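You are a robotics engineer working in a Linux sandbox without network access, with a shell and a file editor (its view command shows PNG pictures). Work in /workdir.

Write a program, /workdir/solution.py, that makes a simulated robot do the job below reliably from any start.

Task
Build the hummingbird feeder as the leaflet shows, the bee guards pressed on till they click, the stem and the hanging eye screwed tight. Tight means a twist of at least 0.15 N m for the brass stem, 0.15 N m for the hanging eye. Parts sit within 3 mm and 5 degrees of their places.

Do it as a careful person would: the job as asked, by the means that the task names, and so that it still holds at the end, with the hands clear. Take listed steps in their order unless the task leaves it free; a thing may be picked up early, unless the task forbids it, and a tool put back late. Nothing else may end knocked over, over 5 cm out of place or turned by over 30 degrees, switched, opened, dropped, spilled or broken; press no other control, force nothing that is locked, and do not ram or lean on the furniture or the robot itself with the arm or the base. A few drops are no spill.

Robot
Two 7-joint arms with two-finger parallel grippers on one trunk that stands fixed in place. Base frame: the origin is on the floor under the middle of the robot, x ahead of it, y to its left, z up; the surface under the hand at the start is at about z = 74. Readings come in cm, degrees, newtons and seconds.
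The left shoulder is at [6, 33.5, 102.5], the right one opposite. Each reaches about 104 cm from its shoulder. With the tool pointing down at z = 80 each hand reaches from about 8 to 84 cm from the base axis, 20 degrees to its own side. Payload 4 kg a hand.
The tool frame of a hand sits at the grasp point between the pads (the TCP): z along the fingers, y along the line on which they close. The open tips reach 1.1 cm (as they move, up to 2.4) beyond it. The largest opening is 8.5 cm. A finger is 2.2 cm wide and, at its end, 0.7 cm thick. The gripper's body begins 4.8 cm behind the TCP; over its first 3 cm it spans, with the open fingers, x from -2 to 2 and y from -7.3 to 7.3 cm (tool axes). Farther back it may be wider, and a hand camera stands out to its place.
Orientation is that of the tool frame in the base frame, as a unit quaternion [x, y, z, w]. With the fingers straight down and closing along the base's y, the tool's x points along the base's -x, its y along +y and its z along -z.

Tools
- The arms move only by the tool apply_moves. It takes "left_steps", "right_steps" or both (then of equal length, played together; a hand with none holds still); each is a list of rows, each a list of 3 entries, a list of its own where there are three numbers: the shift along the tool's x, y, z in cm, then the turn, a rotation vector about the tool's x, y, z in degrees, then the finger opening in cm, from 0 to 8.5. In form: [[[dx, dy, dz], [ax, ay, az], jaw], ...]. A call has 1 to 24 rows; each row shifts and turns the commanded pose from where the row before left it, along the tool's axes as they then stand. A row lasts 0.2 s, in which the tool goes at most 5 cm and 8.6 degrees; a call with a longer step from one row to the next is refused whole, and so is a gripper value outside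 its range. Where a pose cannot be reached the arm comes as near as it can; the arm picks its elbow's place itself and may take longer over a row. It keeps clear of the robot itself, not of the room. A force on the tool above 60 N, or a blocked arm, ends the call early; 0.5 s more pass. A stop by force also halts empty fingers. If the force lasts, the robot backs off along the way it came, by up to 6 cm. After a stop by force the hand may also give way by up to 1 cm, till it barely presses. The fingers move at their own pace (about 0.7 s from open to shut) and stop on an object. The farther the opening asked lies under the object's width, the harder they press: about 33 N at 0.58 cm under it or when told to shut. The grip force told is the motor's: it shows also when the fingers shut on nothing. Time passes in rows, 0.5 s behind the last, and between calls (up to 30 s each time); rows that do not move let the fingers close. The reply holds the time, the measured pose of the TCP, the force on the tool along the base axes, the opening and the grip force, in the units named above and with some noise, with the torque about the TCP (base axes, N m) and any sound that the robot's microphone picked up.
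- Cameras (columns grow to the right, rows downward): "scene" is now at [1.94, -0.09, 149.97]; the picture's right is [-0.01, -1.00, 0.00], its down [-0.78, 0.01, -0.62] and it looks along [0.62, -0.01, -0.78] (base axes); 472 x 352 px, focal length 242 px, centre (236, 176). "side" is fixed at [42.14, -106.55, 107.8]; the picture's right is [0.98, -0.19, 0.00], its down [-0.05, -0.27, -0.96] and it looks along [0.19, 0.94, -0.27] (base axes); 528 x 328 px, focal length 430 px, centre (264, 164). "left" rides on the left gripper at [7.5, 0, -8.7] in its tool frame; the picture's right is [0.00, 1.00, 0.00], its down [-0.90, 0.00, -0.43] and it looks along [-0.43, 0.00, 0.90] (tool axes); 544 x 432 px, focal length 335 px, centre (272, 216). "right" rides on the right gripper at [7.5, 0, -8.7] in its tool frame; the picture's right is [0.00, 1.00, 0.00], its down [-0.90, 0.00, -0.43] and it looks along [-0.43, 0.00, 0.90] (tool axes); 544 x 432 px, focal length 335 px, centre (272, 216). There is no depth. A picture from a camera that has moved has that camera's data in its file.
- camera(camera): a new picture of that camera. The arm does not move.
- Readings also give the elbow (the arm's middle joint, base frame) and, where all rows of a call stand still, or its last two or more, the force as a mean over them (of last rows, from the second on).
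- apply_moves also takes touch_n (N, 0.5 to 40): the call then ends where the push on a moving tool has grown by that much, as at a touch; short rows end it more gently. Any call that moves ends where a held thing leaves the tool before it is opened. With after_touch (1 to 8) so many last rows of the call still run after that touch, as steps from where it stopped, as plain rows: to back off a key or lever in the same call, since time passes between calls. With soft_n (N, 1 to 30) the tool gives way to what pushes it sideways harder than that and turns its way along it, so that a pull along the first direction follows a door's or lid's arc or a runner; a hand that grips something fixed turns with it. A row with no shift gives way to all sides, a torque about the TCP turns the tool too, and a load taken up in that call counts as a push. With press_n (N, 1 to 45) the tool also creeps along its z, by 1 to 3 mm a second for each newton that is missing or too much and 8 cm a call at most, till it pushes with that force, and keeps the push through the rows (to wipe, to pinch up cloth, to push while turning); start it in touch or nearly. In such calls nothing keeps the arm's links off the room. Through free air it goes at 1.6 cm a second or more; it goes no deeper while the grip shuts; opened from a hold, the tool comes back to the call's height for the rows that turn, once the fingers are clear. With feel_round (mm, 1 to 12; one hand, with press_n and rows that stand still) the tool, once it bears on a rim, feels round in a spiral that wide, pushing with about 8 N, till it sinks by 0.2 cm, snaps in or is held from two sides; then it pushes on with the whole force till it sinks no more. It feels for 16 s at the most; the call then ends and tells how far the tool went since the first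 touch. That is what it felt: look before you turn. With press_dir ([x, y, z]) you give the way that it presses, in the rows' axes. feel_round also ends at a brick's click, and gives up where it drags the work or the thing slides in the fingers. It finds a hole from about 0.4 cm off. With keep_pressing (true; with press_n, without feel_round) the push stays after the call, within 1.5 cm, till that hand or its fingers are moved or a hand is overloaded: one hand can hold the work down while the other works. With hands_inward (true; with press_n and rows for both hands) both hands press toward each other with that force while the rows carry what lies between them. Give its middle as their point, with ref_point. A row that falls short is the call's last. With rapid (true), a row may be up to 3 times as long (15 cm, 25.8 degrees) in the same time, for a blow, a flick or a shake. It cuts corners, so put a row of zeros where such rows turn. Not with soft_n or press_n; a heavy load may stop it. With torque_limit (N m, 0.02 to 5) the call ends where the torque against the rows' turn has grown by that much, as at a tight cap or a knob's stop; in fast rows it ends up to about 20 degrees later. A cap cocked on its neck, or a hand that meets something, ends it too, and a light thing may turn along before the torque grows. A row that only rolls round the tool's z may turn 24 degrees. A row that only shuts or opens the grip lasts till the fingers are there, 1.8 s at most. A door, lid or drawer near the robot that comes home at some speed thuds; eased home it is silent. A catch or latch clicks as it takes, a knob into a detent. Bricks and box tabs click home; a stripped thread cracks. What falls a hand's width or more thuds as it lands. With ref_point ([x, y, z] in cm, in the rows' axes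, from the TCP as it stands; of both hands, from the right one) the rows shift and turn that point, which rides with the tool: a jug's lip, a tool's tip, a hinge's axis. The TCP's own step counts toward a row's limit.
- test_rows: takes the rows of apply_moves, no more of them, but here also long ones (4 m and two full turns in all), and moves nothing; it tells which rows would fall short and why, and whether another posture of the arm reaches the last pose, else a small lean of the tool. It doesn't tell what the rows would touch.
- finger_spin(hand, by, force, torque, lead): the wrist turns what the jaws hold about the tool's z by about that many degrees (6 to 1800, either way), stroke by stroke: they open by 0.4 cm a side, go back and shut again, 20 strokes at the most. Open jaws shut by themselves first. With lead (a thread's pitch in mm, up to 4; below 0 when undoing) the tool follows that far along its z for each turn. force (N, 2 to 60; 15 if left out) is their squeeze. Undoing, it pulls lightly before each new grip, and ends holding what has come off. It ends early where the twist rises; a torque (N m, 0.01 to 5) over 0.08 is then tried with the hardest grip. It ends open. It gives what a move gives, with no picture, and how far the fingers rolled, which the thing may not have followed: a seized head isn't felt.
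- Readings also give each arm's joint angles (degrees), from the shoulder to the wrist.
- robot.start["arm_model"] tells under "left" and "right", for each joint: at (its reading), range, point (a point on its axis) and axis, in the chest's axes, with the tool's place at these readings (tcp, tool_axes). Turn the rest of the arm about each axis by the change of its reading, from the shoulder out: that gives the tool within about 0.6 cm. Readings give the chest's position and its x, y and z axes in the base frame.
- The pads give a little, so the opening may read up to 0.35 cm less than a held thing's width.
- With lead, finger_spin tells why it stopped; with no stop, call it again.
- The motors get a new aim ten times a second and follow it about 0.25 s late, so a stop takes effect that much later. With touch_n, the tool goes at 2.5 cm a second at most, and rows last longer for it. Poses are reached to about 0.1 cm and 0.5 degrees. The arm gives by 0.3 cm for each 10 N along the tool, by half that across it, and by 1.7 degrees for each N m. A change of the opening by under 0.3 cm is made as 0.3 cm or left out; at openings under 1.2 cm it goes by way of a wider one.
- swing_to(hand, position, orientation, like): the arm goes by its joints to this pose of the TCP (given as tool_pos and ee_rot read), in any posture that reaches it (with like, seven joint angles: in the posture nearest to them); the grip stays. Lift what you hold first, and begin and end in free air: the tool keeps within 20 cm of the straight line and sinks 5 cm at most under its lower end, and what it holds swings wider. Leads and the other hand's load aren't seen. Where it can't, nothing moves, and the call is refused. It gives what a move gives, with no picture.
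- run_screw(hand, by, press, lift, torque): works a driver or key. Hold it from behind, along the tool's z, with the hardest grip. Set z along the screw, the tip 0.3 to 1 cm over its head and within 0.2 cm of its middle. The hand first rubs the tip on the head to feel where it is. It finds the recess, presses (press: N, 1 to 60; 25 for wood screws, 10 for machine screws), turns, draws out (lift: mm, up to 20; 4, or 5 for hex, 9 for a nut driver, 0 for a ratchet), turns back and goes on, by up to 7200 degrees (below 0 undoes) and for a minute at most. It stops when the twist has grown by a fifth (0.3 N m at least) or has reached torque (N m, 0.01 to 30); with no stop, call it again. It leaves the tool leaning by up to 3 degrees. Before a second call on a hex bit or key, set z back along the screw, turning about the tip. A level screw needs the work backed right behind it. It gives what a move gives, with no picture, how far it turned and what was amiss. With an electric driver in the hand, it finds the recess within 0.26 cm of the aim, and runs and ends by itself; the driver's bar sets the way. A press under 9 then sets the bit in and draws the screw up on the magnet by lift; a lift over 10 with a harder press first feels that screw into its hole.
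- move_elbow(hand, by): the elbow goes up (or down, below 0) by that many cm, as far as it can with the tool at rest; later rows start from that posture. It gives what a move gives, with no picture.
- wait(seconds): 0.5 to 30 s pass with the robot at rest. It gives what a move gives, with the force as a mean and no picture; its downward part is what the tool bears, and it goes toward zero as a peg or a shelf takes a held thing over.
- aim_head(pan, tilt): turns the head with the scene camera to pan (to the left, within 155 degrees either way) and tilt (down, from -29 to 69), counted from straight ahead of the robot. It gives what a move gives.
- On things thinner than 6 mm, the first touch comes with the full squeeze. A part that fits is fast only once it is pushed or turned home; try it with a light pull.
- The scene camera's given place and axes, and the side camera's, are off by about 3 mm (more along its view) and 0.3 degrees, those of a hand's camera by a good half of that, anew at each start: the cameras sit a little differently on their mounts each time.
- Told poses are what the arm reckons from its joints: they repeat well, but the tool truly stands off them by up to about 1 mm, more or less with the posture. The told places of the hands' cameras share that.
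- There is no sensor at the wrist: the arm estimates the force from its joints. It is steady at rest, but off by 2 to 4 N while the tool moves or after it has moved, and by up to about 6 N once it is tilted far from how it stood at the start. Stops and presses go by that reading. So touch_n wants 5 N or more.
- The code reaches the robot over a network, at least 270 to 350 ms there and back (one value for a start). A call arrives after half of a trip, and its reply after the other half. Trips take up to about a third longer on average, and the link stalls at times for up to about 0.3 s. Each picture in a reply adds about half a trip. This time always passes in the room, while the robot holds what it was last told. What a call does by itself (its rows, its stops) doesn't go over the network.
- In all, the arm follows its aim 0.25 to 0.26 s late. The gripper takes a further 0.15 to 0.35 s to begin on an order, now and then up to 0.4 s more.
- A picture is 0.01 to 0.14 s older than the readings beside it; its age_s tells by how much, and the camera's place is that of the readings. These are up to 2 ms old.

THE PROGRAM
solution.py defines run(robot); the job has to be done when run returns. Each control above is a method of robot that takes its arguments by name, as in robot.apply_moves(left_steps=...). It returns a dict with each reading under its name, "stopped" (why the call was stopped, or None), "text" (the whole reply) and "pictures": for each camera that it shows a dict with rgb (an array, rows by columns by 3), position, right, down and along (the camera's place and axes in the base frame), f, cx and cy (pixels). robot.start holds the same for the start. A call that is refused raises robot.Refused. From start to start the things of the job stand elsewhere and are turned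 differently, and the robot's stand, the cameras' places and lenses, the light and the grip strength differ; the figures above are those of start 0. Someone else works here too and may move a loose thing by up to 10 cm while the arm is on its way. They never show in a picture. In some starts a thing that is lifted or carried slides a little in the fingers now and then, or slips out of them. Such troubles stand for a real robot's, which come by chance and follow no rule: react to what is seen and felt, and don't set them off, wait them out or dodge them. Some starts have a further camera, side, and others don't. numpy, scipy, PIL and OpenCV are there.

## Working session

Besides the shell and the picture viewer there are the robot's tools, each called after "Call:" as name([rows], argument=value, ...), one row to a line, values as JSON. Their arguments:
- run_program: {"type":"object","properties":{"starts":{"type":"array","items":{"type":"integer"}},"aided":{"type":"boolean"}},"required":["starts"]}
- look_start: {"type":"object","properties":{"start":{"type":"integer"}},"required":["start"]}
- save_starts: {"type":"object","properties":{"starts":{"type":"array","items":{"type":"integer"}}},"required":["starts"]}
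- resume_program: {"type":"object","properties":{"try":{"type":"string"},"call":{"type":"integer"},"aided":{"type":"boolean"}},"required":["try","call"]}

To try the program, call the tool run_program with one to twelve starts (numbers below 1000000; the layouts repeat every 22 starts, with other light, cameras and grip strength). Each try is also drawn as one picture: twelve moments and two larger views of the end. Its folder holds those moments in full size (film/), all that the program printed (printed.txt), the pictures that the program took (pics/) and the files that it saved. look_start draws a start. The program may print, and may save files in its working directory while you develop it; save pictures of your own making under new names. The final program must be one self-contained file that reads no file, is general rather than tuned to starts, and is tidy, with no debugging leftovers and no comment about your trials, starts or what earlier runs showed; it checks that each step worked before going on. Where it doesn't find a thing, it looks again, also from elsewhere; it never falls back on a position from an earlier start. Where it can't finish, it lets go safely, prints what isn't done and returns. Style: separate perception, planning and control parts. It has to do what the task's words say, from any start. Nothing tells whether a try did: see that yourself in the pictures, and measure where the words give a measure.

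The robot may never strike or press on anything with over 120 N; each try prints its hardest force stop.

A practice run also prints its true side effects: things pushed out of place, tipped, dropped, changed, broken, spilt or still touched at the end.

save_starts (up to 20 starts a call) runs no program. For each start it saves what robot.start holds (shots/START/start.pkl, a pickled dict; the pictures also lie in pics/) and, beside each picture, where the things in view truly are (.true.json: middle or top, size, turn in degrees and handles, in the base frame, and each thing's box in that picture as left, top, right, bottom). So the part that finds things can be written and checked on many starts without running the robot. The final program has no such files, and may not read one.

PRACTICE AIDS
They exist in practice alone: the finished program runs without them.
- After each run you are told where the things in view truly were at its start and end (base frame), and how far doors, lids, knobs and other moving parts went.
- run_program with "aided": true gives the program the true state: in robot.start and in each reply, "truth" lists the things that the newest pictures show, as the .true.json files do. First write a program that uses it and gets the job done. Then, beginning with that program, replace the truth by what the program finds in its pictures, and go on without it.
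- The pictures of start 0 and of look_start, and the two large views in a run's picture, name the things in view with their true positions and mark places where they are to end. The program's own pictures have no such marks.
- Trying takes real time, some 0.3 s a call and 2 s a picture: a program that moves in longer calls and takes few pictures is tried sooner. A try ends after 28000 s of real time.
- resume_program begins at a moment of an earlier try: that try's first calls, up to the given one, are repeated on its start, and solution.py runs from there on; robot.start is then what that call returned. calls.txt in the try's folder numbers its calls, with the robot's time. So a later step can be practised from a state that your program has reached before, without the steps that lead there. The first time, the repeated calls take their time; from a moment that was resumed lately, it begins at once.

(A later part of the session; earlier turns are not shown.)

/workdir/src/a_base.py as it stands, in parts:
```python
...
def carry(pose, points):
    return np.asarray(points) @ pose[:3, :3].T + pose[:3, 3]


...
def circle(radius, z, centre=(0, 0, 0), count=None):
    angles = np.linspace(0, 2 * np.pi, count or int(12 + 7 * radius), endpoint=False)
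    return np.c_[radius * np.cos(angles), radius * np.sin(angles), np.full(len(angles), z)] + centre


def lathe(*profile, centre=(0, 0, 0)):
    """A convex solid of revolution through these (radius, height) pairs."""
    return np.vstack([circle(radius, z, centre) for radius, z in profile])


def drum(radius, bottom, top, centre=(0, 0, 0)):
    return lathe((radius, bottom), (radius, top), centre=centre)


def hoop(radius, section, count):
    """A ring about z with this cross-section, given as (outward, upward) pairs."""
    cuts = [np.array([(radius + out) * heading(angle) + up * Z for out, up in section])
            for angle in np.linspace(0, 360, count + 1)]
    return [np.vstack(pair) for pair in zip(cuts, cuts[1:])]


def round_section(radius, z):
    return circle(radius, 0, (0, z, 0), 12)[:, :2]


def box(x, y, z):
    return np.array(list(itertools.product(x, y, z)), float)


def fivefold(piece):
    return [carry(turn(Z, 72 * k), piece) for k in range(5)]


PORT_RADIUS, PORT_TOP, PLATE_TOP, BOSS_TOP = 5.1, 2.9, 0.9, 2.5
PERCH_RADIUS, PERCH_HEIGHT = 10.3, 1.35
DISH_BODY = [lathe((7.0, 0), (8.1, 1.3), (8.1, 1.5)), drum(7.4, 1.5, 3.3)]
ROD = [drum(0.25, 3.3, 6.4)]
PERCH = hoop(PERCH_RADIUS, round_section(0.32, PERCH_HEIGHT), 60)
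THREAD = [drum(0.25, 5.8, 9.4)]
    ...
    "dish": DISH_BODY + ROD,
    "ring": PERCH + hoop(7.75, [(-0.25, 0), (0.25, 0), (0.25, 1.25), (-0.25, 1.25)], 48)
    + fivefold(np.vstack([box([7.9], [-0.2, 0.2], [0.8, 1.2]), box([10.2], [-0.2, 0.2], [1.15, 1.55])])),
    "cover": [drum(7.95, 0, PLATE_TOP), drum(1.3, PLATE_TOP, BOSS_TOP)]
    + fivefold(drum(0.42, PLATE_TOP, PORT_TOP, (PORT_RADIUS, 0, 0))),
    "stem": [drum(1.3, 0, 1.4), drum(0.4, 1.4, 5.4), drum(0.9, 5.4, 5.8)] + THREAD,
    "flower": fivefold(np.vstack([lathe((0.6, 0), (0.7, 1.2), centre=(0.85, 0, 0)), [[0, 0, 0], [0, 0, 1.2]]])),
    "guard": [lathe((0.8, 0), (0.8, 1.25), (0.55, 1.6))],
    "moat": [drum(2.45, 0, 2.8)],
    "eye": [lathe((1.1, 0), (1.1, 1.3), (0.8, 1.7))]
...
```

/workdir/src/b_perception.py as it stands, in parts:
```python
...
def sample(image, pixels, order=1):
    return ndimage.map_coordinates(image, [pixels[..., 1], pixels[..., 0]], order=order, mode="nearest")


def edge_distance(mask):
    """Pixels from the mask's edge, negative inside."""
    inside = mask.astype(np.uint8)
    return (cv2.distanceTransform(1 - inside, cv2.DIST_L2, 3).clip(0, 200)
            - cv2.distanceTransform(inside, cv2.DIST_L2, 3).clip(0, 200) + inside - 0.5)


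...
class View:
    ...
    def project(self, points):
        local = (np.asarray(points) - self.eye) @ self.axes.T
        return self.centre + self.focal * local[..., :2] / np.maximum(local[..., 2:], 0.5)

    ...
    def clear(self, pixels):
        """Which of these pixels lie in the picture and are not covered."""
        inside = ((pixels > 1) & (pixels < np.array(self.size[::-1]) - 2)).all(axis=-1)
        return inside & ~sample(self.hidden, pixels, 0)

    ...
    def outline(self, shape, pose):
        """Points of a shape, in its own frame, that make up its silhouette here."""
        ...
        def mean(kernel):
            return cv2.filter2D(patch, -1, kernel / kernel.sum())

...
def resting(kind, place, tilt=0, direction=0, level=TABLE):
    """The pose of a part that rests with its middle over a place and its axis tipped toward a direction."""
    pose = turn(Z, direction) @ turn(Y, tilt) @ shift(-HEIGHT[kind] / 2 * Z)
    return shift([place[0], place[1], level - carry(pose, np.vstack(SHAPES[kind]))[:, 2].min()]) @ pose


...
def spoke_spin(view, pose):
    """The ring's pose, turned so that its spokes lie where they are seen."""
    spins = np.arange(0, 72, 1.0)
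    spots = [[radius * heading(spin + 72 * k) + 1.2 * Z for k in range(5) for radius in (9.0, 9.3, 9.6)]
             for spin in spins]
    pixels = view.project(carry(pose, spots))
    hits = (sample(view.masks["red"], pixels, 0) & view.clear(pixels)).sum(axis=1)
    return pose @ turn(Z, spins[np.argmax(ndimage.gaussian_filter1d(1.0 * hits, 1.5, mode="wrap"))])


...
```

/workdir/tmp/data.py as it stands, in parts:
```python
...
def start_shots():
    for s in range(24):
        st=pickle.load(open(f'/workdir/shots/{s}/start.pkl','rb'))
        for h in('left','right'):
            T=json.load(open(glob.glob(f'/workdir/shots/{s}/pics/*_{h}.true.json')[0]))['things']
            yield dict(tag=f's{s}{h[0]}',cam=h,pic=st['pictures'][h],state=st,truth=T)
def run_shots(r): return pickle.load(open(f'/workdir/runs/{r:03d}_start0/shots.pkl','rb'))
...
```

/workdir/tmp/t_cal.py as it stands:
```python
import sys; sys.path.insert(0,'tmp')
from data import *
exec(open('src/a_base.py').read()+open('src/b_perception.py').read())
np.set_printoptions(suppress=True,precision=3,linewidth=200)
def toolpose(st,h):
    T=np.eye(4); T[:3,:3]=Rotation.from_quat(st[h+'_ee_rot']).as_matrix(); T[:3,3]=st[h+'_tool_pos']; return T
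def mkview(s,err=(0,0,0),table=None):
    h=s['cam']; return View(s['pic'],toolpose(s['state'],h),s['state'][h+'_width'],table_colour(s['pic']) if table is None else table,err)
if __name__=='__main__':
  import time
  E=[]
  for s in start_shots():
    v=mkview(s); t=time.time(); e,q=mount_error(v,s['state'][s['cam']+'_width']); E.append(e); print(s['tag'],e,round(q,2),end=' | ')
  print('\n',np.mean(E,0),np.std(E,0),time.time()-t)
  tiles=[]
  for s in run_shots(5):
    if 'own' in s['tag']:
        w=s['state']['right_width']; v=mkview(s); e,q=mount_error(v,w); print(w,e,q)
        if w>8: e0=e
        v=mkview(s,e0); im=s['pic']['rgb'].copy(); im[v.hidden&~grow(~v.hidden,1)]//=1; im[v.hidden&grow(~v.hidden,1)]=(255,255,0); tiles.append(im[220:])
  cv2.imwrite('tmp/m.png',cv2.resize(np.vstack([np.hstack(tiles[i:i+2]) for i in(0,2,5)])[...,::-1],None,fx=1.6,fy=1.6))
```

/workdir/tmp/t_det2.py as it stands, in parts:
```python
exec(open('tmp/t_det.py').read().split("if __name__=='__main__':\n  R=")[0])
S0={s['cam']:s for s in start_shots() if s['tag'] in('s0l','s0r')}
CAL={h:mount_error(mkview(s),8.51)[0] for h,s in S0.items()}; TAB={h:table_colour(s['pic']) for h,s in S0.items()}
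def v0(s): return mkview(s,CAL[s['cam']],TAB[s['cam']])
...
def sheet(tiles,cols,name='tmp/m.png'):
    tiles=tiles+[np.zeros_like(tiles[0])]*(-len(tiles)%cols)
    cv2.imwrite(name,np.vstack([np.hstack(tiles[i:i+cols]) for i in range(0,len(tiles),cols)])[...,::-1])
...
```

View /workdir/tmp/m.png

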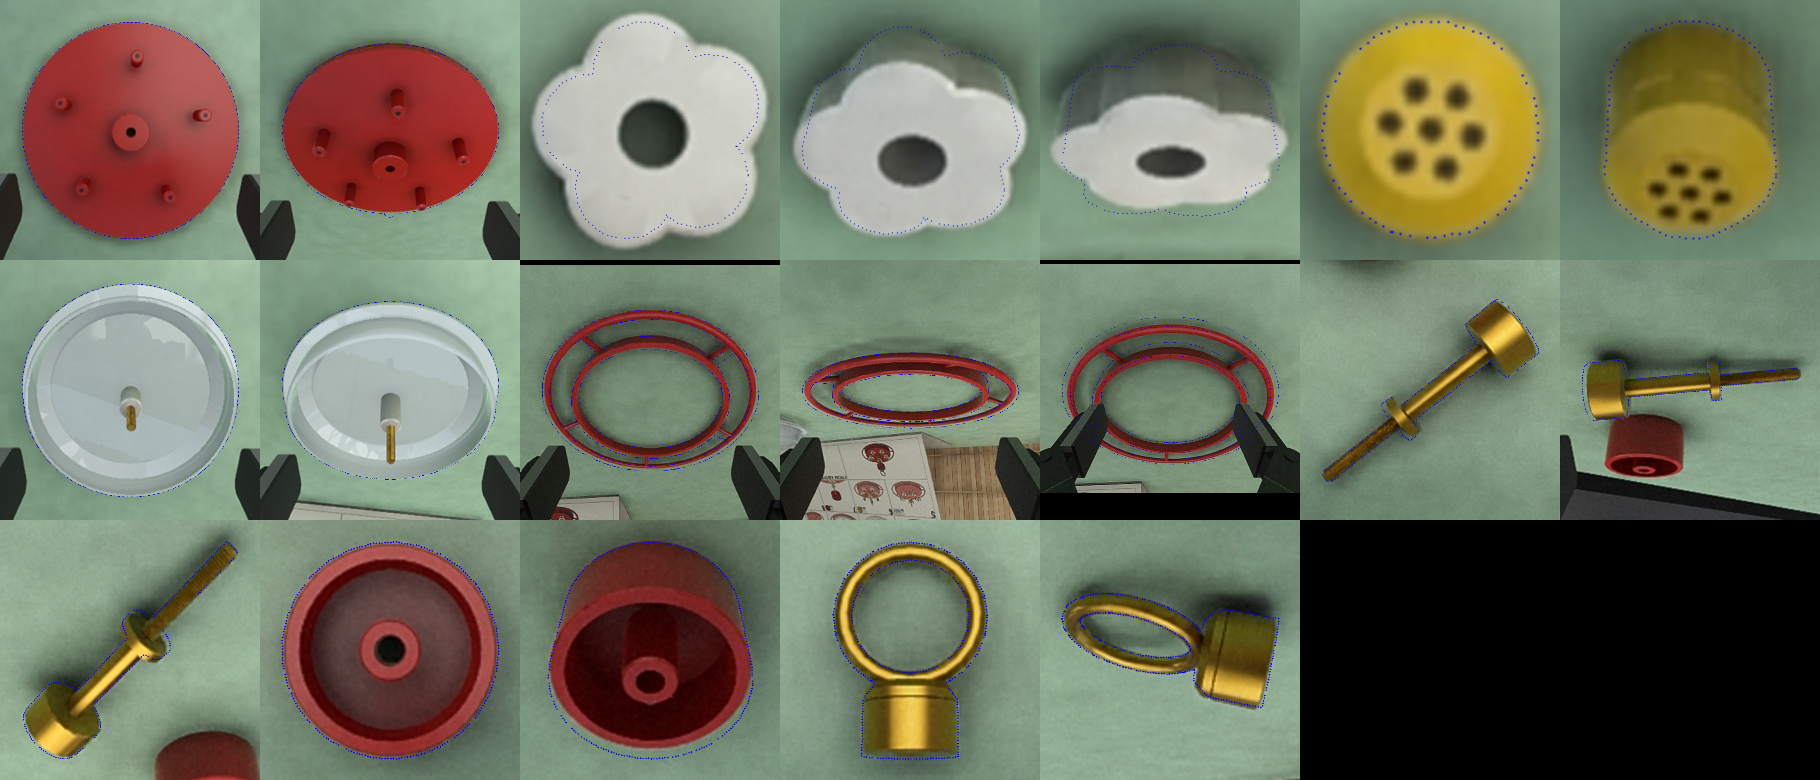

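```bash
cd /workdir; cat > tmp/t_dim.py <<'E'
exec(open('tmp/t_det2.py').read().split("if __name__=='__main__':\n  print(CAL)")[0])
from scipy.optimize import minimize
S4=run_shots(4); S6=run_shots(6); S14=run_shots(14); S15=run_shots(15); S7=run_shots(7); S17=run_shots(17)
def fitdims(kind,shots,make,x0,names,spin=0,colour=None,pick=None):
    V=[v0(s) for s in shots]; t=min([t for t in shots[0]['truth'] if NAMES[t['name']]==kind],key=lambda t:np.linalg.norm(V[0].project(t['centre'])-V[0].centre))
    M=[(pick(v) if pick else v.masks[colour or COLOUR[kind]]) for v in V]; D=[edge_distance(m) for m in M]
    d=t['yaw']+spin
    def pose(x): return resting(kind,np.array(t['centre'][:2])+x[:2],t['tilt'],d+x[2]*10)
    def cost(x):
        sh=make(*x[3:]); P=pose(x); c=0
        for v,dist in zip(V,D):
            px=v.project(carry(P,v.outline(sh,P))); px=px[v.clear(px)]
            c+=np.mean(np.log1p((sample(dist,px)/1.5)**2))
        return c/len(V)
    x=np.r_[0,0,0,x0]; c0=cost(x)
    for it in range(2):
        r=minimize(cost,x,method='Nelder-Mead',options=dict(initial_simplex=np.vstack([x,x+0.08*np.eye(len(x))]),maxfev=350,xatol=0.005,fatol=1e-3)); x=r.x
    print(kind,round(c0,2),'->',round(r.fun,2),x[:3],dict(zip(names.split(),x[3:].round(2).tolist())),flush=True)
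fitdims('moat',[S4[21],S4[22],S4[23],S15[6]],lambda r,h,rb:[lathe((rb,0),(r,h)),drum(0.7,1,2.8)],[2.45,2.55,2.45],'r h rb')
fitdims('guard',[S4[6],S4[7],S4[8],S15[0]],lambda r,h,rt,H:[lathe((r,0),(r,h),(rt,H))],[0.8,1.25,0.55,1.6],'r h rt H')
fitdims('flower',[S4[3],S4[4],S14[0]],lambda c,r,rb,cb:fivefold(np.vstack([circle(rb,0,(cb,0,0)),circle(r,1.2,(c,0,0)),[[0,0,0],[0,0,1.2]]])),[0.8,0.8,0.7,0.75],'c r rb cb',spin=-18)
fitdims('cover',[S4[0],S4[1],S6[9]],lambda r,h,rb,hb:[lathe((rb,0),(r,hb),(r,h))]+SHAPES['cover'][1:2],[7.95,0.9,7.8,0.3],'r h rb hb',spin=-90)
fitdims('dish',[S4[9],S4[10],S6[0]],lambda r,h,rw,hw:[lathe((6,0),(r,h-0.2),(r,h)),drum(rw,1.5,hw)],[8.1,1.5,7.4,3.3],'r h rw hw')
def ring(R,r,h,Rb,t,hb,z0,z1): return hoop(R,round_section(r,h),60)+hoop(Rb,[(-t,0),(t,0),(t,hb),(-t,hb)],48)+fivefold(np.vstack([box([7.7],[-0.2,0.2],[z0-.2,z0+.2]),box([10.2],[-0.2,0.2],[z1-.2,z1+.2])]))
fitdims('ring',[S4[13],S4[14],S4[15],S4[16]],ring,[10.2,0.32,1.35,7.7,0.25,1.25,1.0,1.35],'R r h Rb t hb z0 z1',spin=0)
E
python3 tmp/t_dim.py
```

```text
moat 0.59 -> 0.18 [0.005 0.064 0.165] {'r': 2.44, 'h': 2.55, 'rb': 2.26}
guard 0.28 -> 0.13 [0.043 0.029 0.11 ] {'r': 0.81, 'h': 1.23, 'rt': 0.47, 'H': 1.56}
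flower 0.88 -> 0.28 [0.004 0.036 0.124] {'c': 0.79, 'r': 0.89, 'rb': 0.34, 'cb': 0.82}
cover 0.49 -> 0.05 [ 0.026  0.086 -0.042] {'r': 7.93, 'h': 0.84, 'rb': 7.88, 'hb': 0.37}
dish 1.69 -> 1.63 [ 0.012 -0.017  0.06 ] {'r': 8.11, 'h': 1.5, 'rw': 7.37, 'hw': 3.26}
ring 0.71 -> 0.21 [ 0.028 -0.053  0.12 ] {'R': 10.08, 'r': 0.31, 'h': 1.26, 'Rb': 7.73, 't': 0.2, 'hb': 1.27, 'z0': 1.08, 'z1': 1.33}
```

```bash
cd /workdir; python3 - <<'E'
s=open('src/a_base.py').read()
s=s.replace("PORT_RADIUS, PORT_TOP, PLATE_TOP, BOSS_TOP = 5.1, 2.9, 0.9, 2.5","PORT_RADIUS, PORT_TOP, PLATE_TOP, BOSS_TOP = 5.1, 2.9, 0.85, 2.5")
s=s.replace("= 10.3, 1.35","= 10.1, 1.28").replace("round_section(0.32,","round_section(0.31,")
s=s.replace("hoop(7.75, [(-0.25, 0), (0.25, 0), (0.25, 1.25), (-0.25, 1.25)], 48)","hoop(7.73, [(-0.2, 0), (0.2, 0), (0.2, 1.27), (-0.2, 1.27)], 48)")
s=s.replace("box([7.9], [-0.2, 0.2], [0.8, 1.2]), box([10.2], [-0.2, 0.2], [1.15, 1.55])","box([7.9], [-0.2, 0.2], [0.9, 1.3]), box([10.0], [-0.2, 0.2], [1.1, 1.5])")
s=s.replace("drum(7.95, 0, PLATE_TOP)","lathe((7.85, 0), (7.93, 0.4), (7.93, PLATE_TOP))")
s=s.replace("np.vstack([lathe((0.6, 0), (0.7, 1.2), centre=(0.85, 0, 0)), [[0, 0, 0], [0, 0, 1.2]]])","lathe((0.72, 0), (0.86, 1.2), centre=(0.8, 0, 0))")
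s=s.replace("lathe((0.8, 0), (0.8, 1.25), (0.55, 1.6))","lathe((0.81, 0), (0.81, 1.23), (0.47, 1.57))")
s=s.replace('"moat": [drum(2.45, 0, 2.8)]','"moat": [lathe((2.28, 0), (2.44, 2.55)), drum(0.7, 2.5, 2.8)]')
s=s.replace("drum(7.4, 1.5, 3.3)","drum(7.38, 1.5, 3.27)").replace("lathe((7.0, 0), (8.1, 1.3), (8.1, 1.5))","lathe((6.0, 0), (8.1, 1.3), (8.1, 1.5))")
open('src/a_base.py','w').write(s)
s=open('src/b_perception.py').read()
s=s.replace("(9.0, 9.3, 9.6)","(8.8, 9.1, 9.4)")
open('src/b_perception.py','w').write(s)
E
python3 tmp/t_det.py; python3 tmp/t_det2.py | grep -v side;  python3 - <<'E'
exec(open('/workdir/tmp/t_det2.py').read().split("if __name__=='__main__':\n  print(CAL)")[0])
def cls(v):
    im=np.zeros(v.size+(3,),np.uint8)
    for n,c in dict(table=(0,120,0),red=(255,0,0),gold=(255,220,0),white=(255,255,255)).items(): im[v.masks[n]]=c
    return im
S={s['tag']:s for s in start_shots()}
sheet([cls(v0(run_shots(4)[10])),cls(v0(run_shots(4)[13])),cls(mkview(S['s19l'])),cls(mkview(S['s16r'])),cls(v0(run_shots(17)[6])),cls(v0(run_shots(14)[4]))],3)
E
```

```text
s13r MISSED guard [48.7, -19.3, 74.8] [532.427 127.387]
s14r FALSE guard [ 89.949 -23.582  74.785] 0.8994183394976932 0.0 [89.4, -23.3, 74.8]
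s16r MISSED guard [88.4, -17.6, 74.8] [274.543 383.362]
s19l MISSED eye [56.6, 26.4, 74.8] [286.934 198.708]
time 0.6066777954498926
ring 21 med [ 0.051 -0.014 -0.005 18.23   0.735] std [0.135 0.099 0.    0.879 0.074] minq 0.6102365443069285
dish 25 med [0.074 0.014 0.    0.    0.693] std [0.14  0.095 0.    0.    0.204] minq 0.31786414069613383
flower 129 med [ 0.038 -0.015  0.    -0.005  0.941] std [0.11  0.11  0.    6.76  0.094] minq 0.6820415018161513
eye 11 med [ 0.036 -0.012 -0.021  0.264  0.846] std [0.219 0.117 0.    1.559 0.016] minq 0.8203735635361046
cover 30 med [ 0.046 -0.033  0.05   0.     0.803] std [0.111 0.139 0.    0.    0.14 ] minq 0.5189758732101628
guard 122 med [ 0.118 -0.003 -0.015  0.     0.918] std [0.108 0.144 0.    0.    0.016] minq 0.8505574601391952
stem 14 med [ 0.038  0.048 -0.    -0.025  0.823] std [ 0.131  0.138  0.    28.452  0.036] minq 0.7446823314549023
moat 9 med [ 0.061 -0.042  0.     0.     0.911] std [0.187 0.146 0.    0.    0.042] minq 0.7937278397140233
{'left': array([-0.219,  0.179,  0.222]), 'right': array([-0.166, -0.131,  0.438])}
cover top [0.012 0.087 0.05 ] 0.94 0 view [ 0.04  0.01 -1.  ]
cover 45 [-0.002  0.102  0.05 ] 0.9 0 view [ 0.7   0.01 -0.71]
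flower top [-0.003  0.066 -0.   ] 1.05 0 view [ 0.01  0.02 -1.  ]
flower 50 [-0.023  0.053  0.   ] 0.72 0 view [ 0.65 -0.   -0.76]
guard top [ 0.007  0.025 -0.015] 0.89 0 view [ 0.02  0.01 -1.  ]
guard 50 [ 0.048  0.032 -0.015] 0.95 0 view [ 0.64  0.01 -0.77]
dish top [-0.027 -0.027  0.   ] 0.94 0 view [ 0.33  0.13 -0.93]
dish 45 [-0.086 -0.059  0.   ] 0.88 0 view [ 0.69  0.25 -0.68]
ring top [ 0.007 -0.088 -0.005] 0.82 0 view [ 0.15 -0.06 -0.99]
ring 45 [ 0.011 -0.039 -0.005] 0.81 0 view [ 0.7  -0.01 -0.72]
ring close [-0.056 -0.079 -0.005] 0.57 0 view [ 0.78 -0.01 -0.63]
stem top [-0.115  0.047 -0.   ] 0.85 95 view [ 0.   -0.01 -1.  ]
stem end none
stem nutend [-0.066  0.053 -0.   ] 0.81 95 view [-0.65  0.12 -0.76]
moat top [0.034 0.074 0.   ] 0.94 0 view [-0.02  0.01 -1.  ]
moat 55 [-0.015  0.092  0.   ] 0.91 0 view [-0.02 -0.56 -0.83]
eye top [ 0.062  0.014 -0.021] 0.84 103 view [-0.01 -0.01 -1.  ]
eye a none
eye b [ 0.083 -0.025 -0.021] 0.9 103 view [-0.62 -0.66 -0.42]
```

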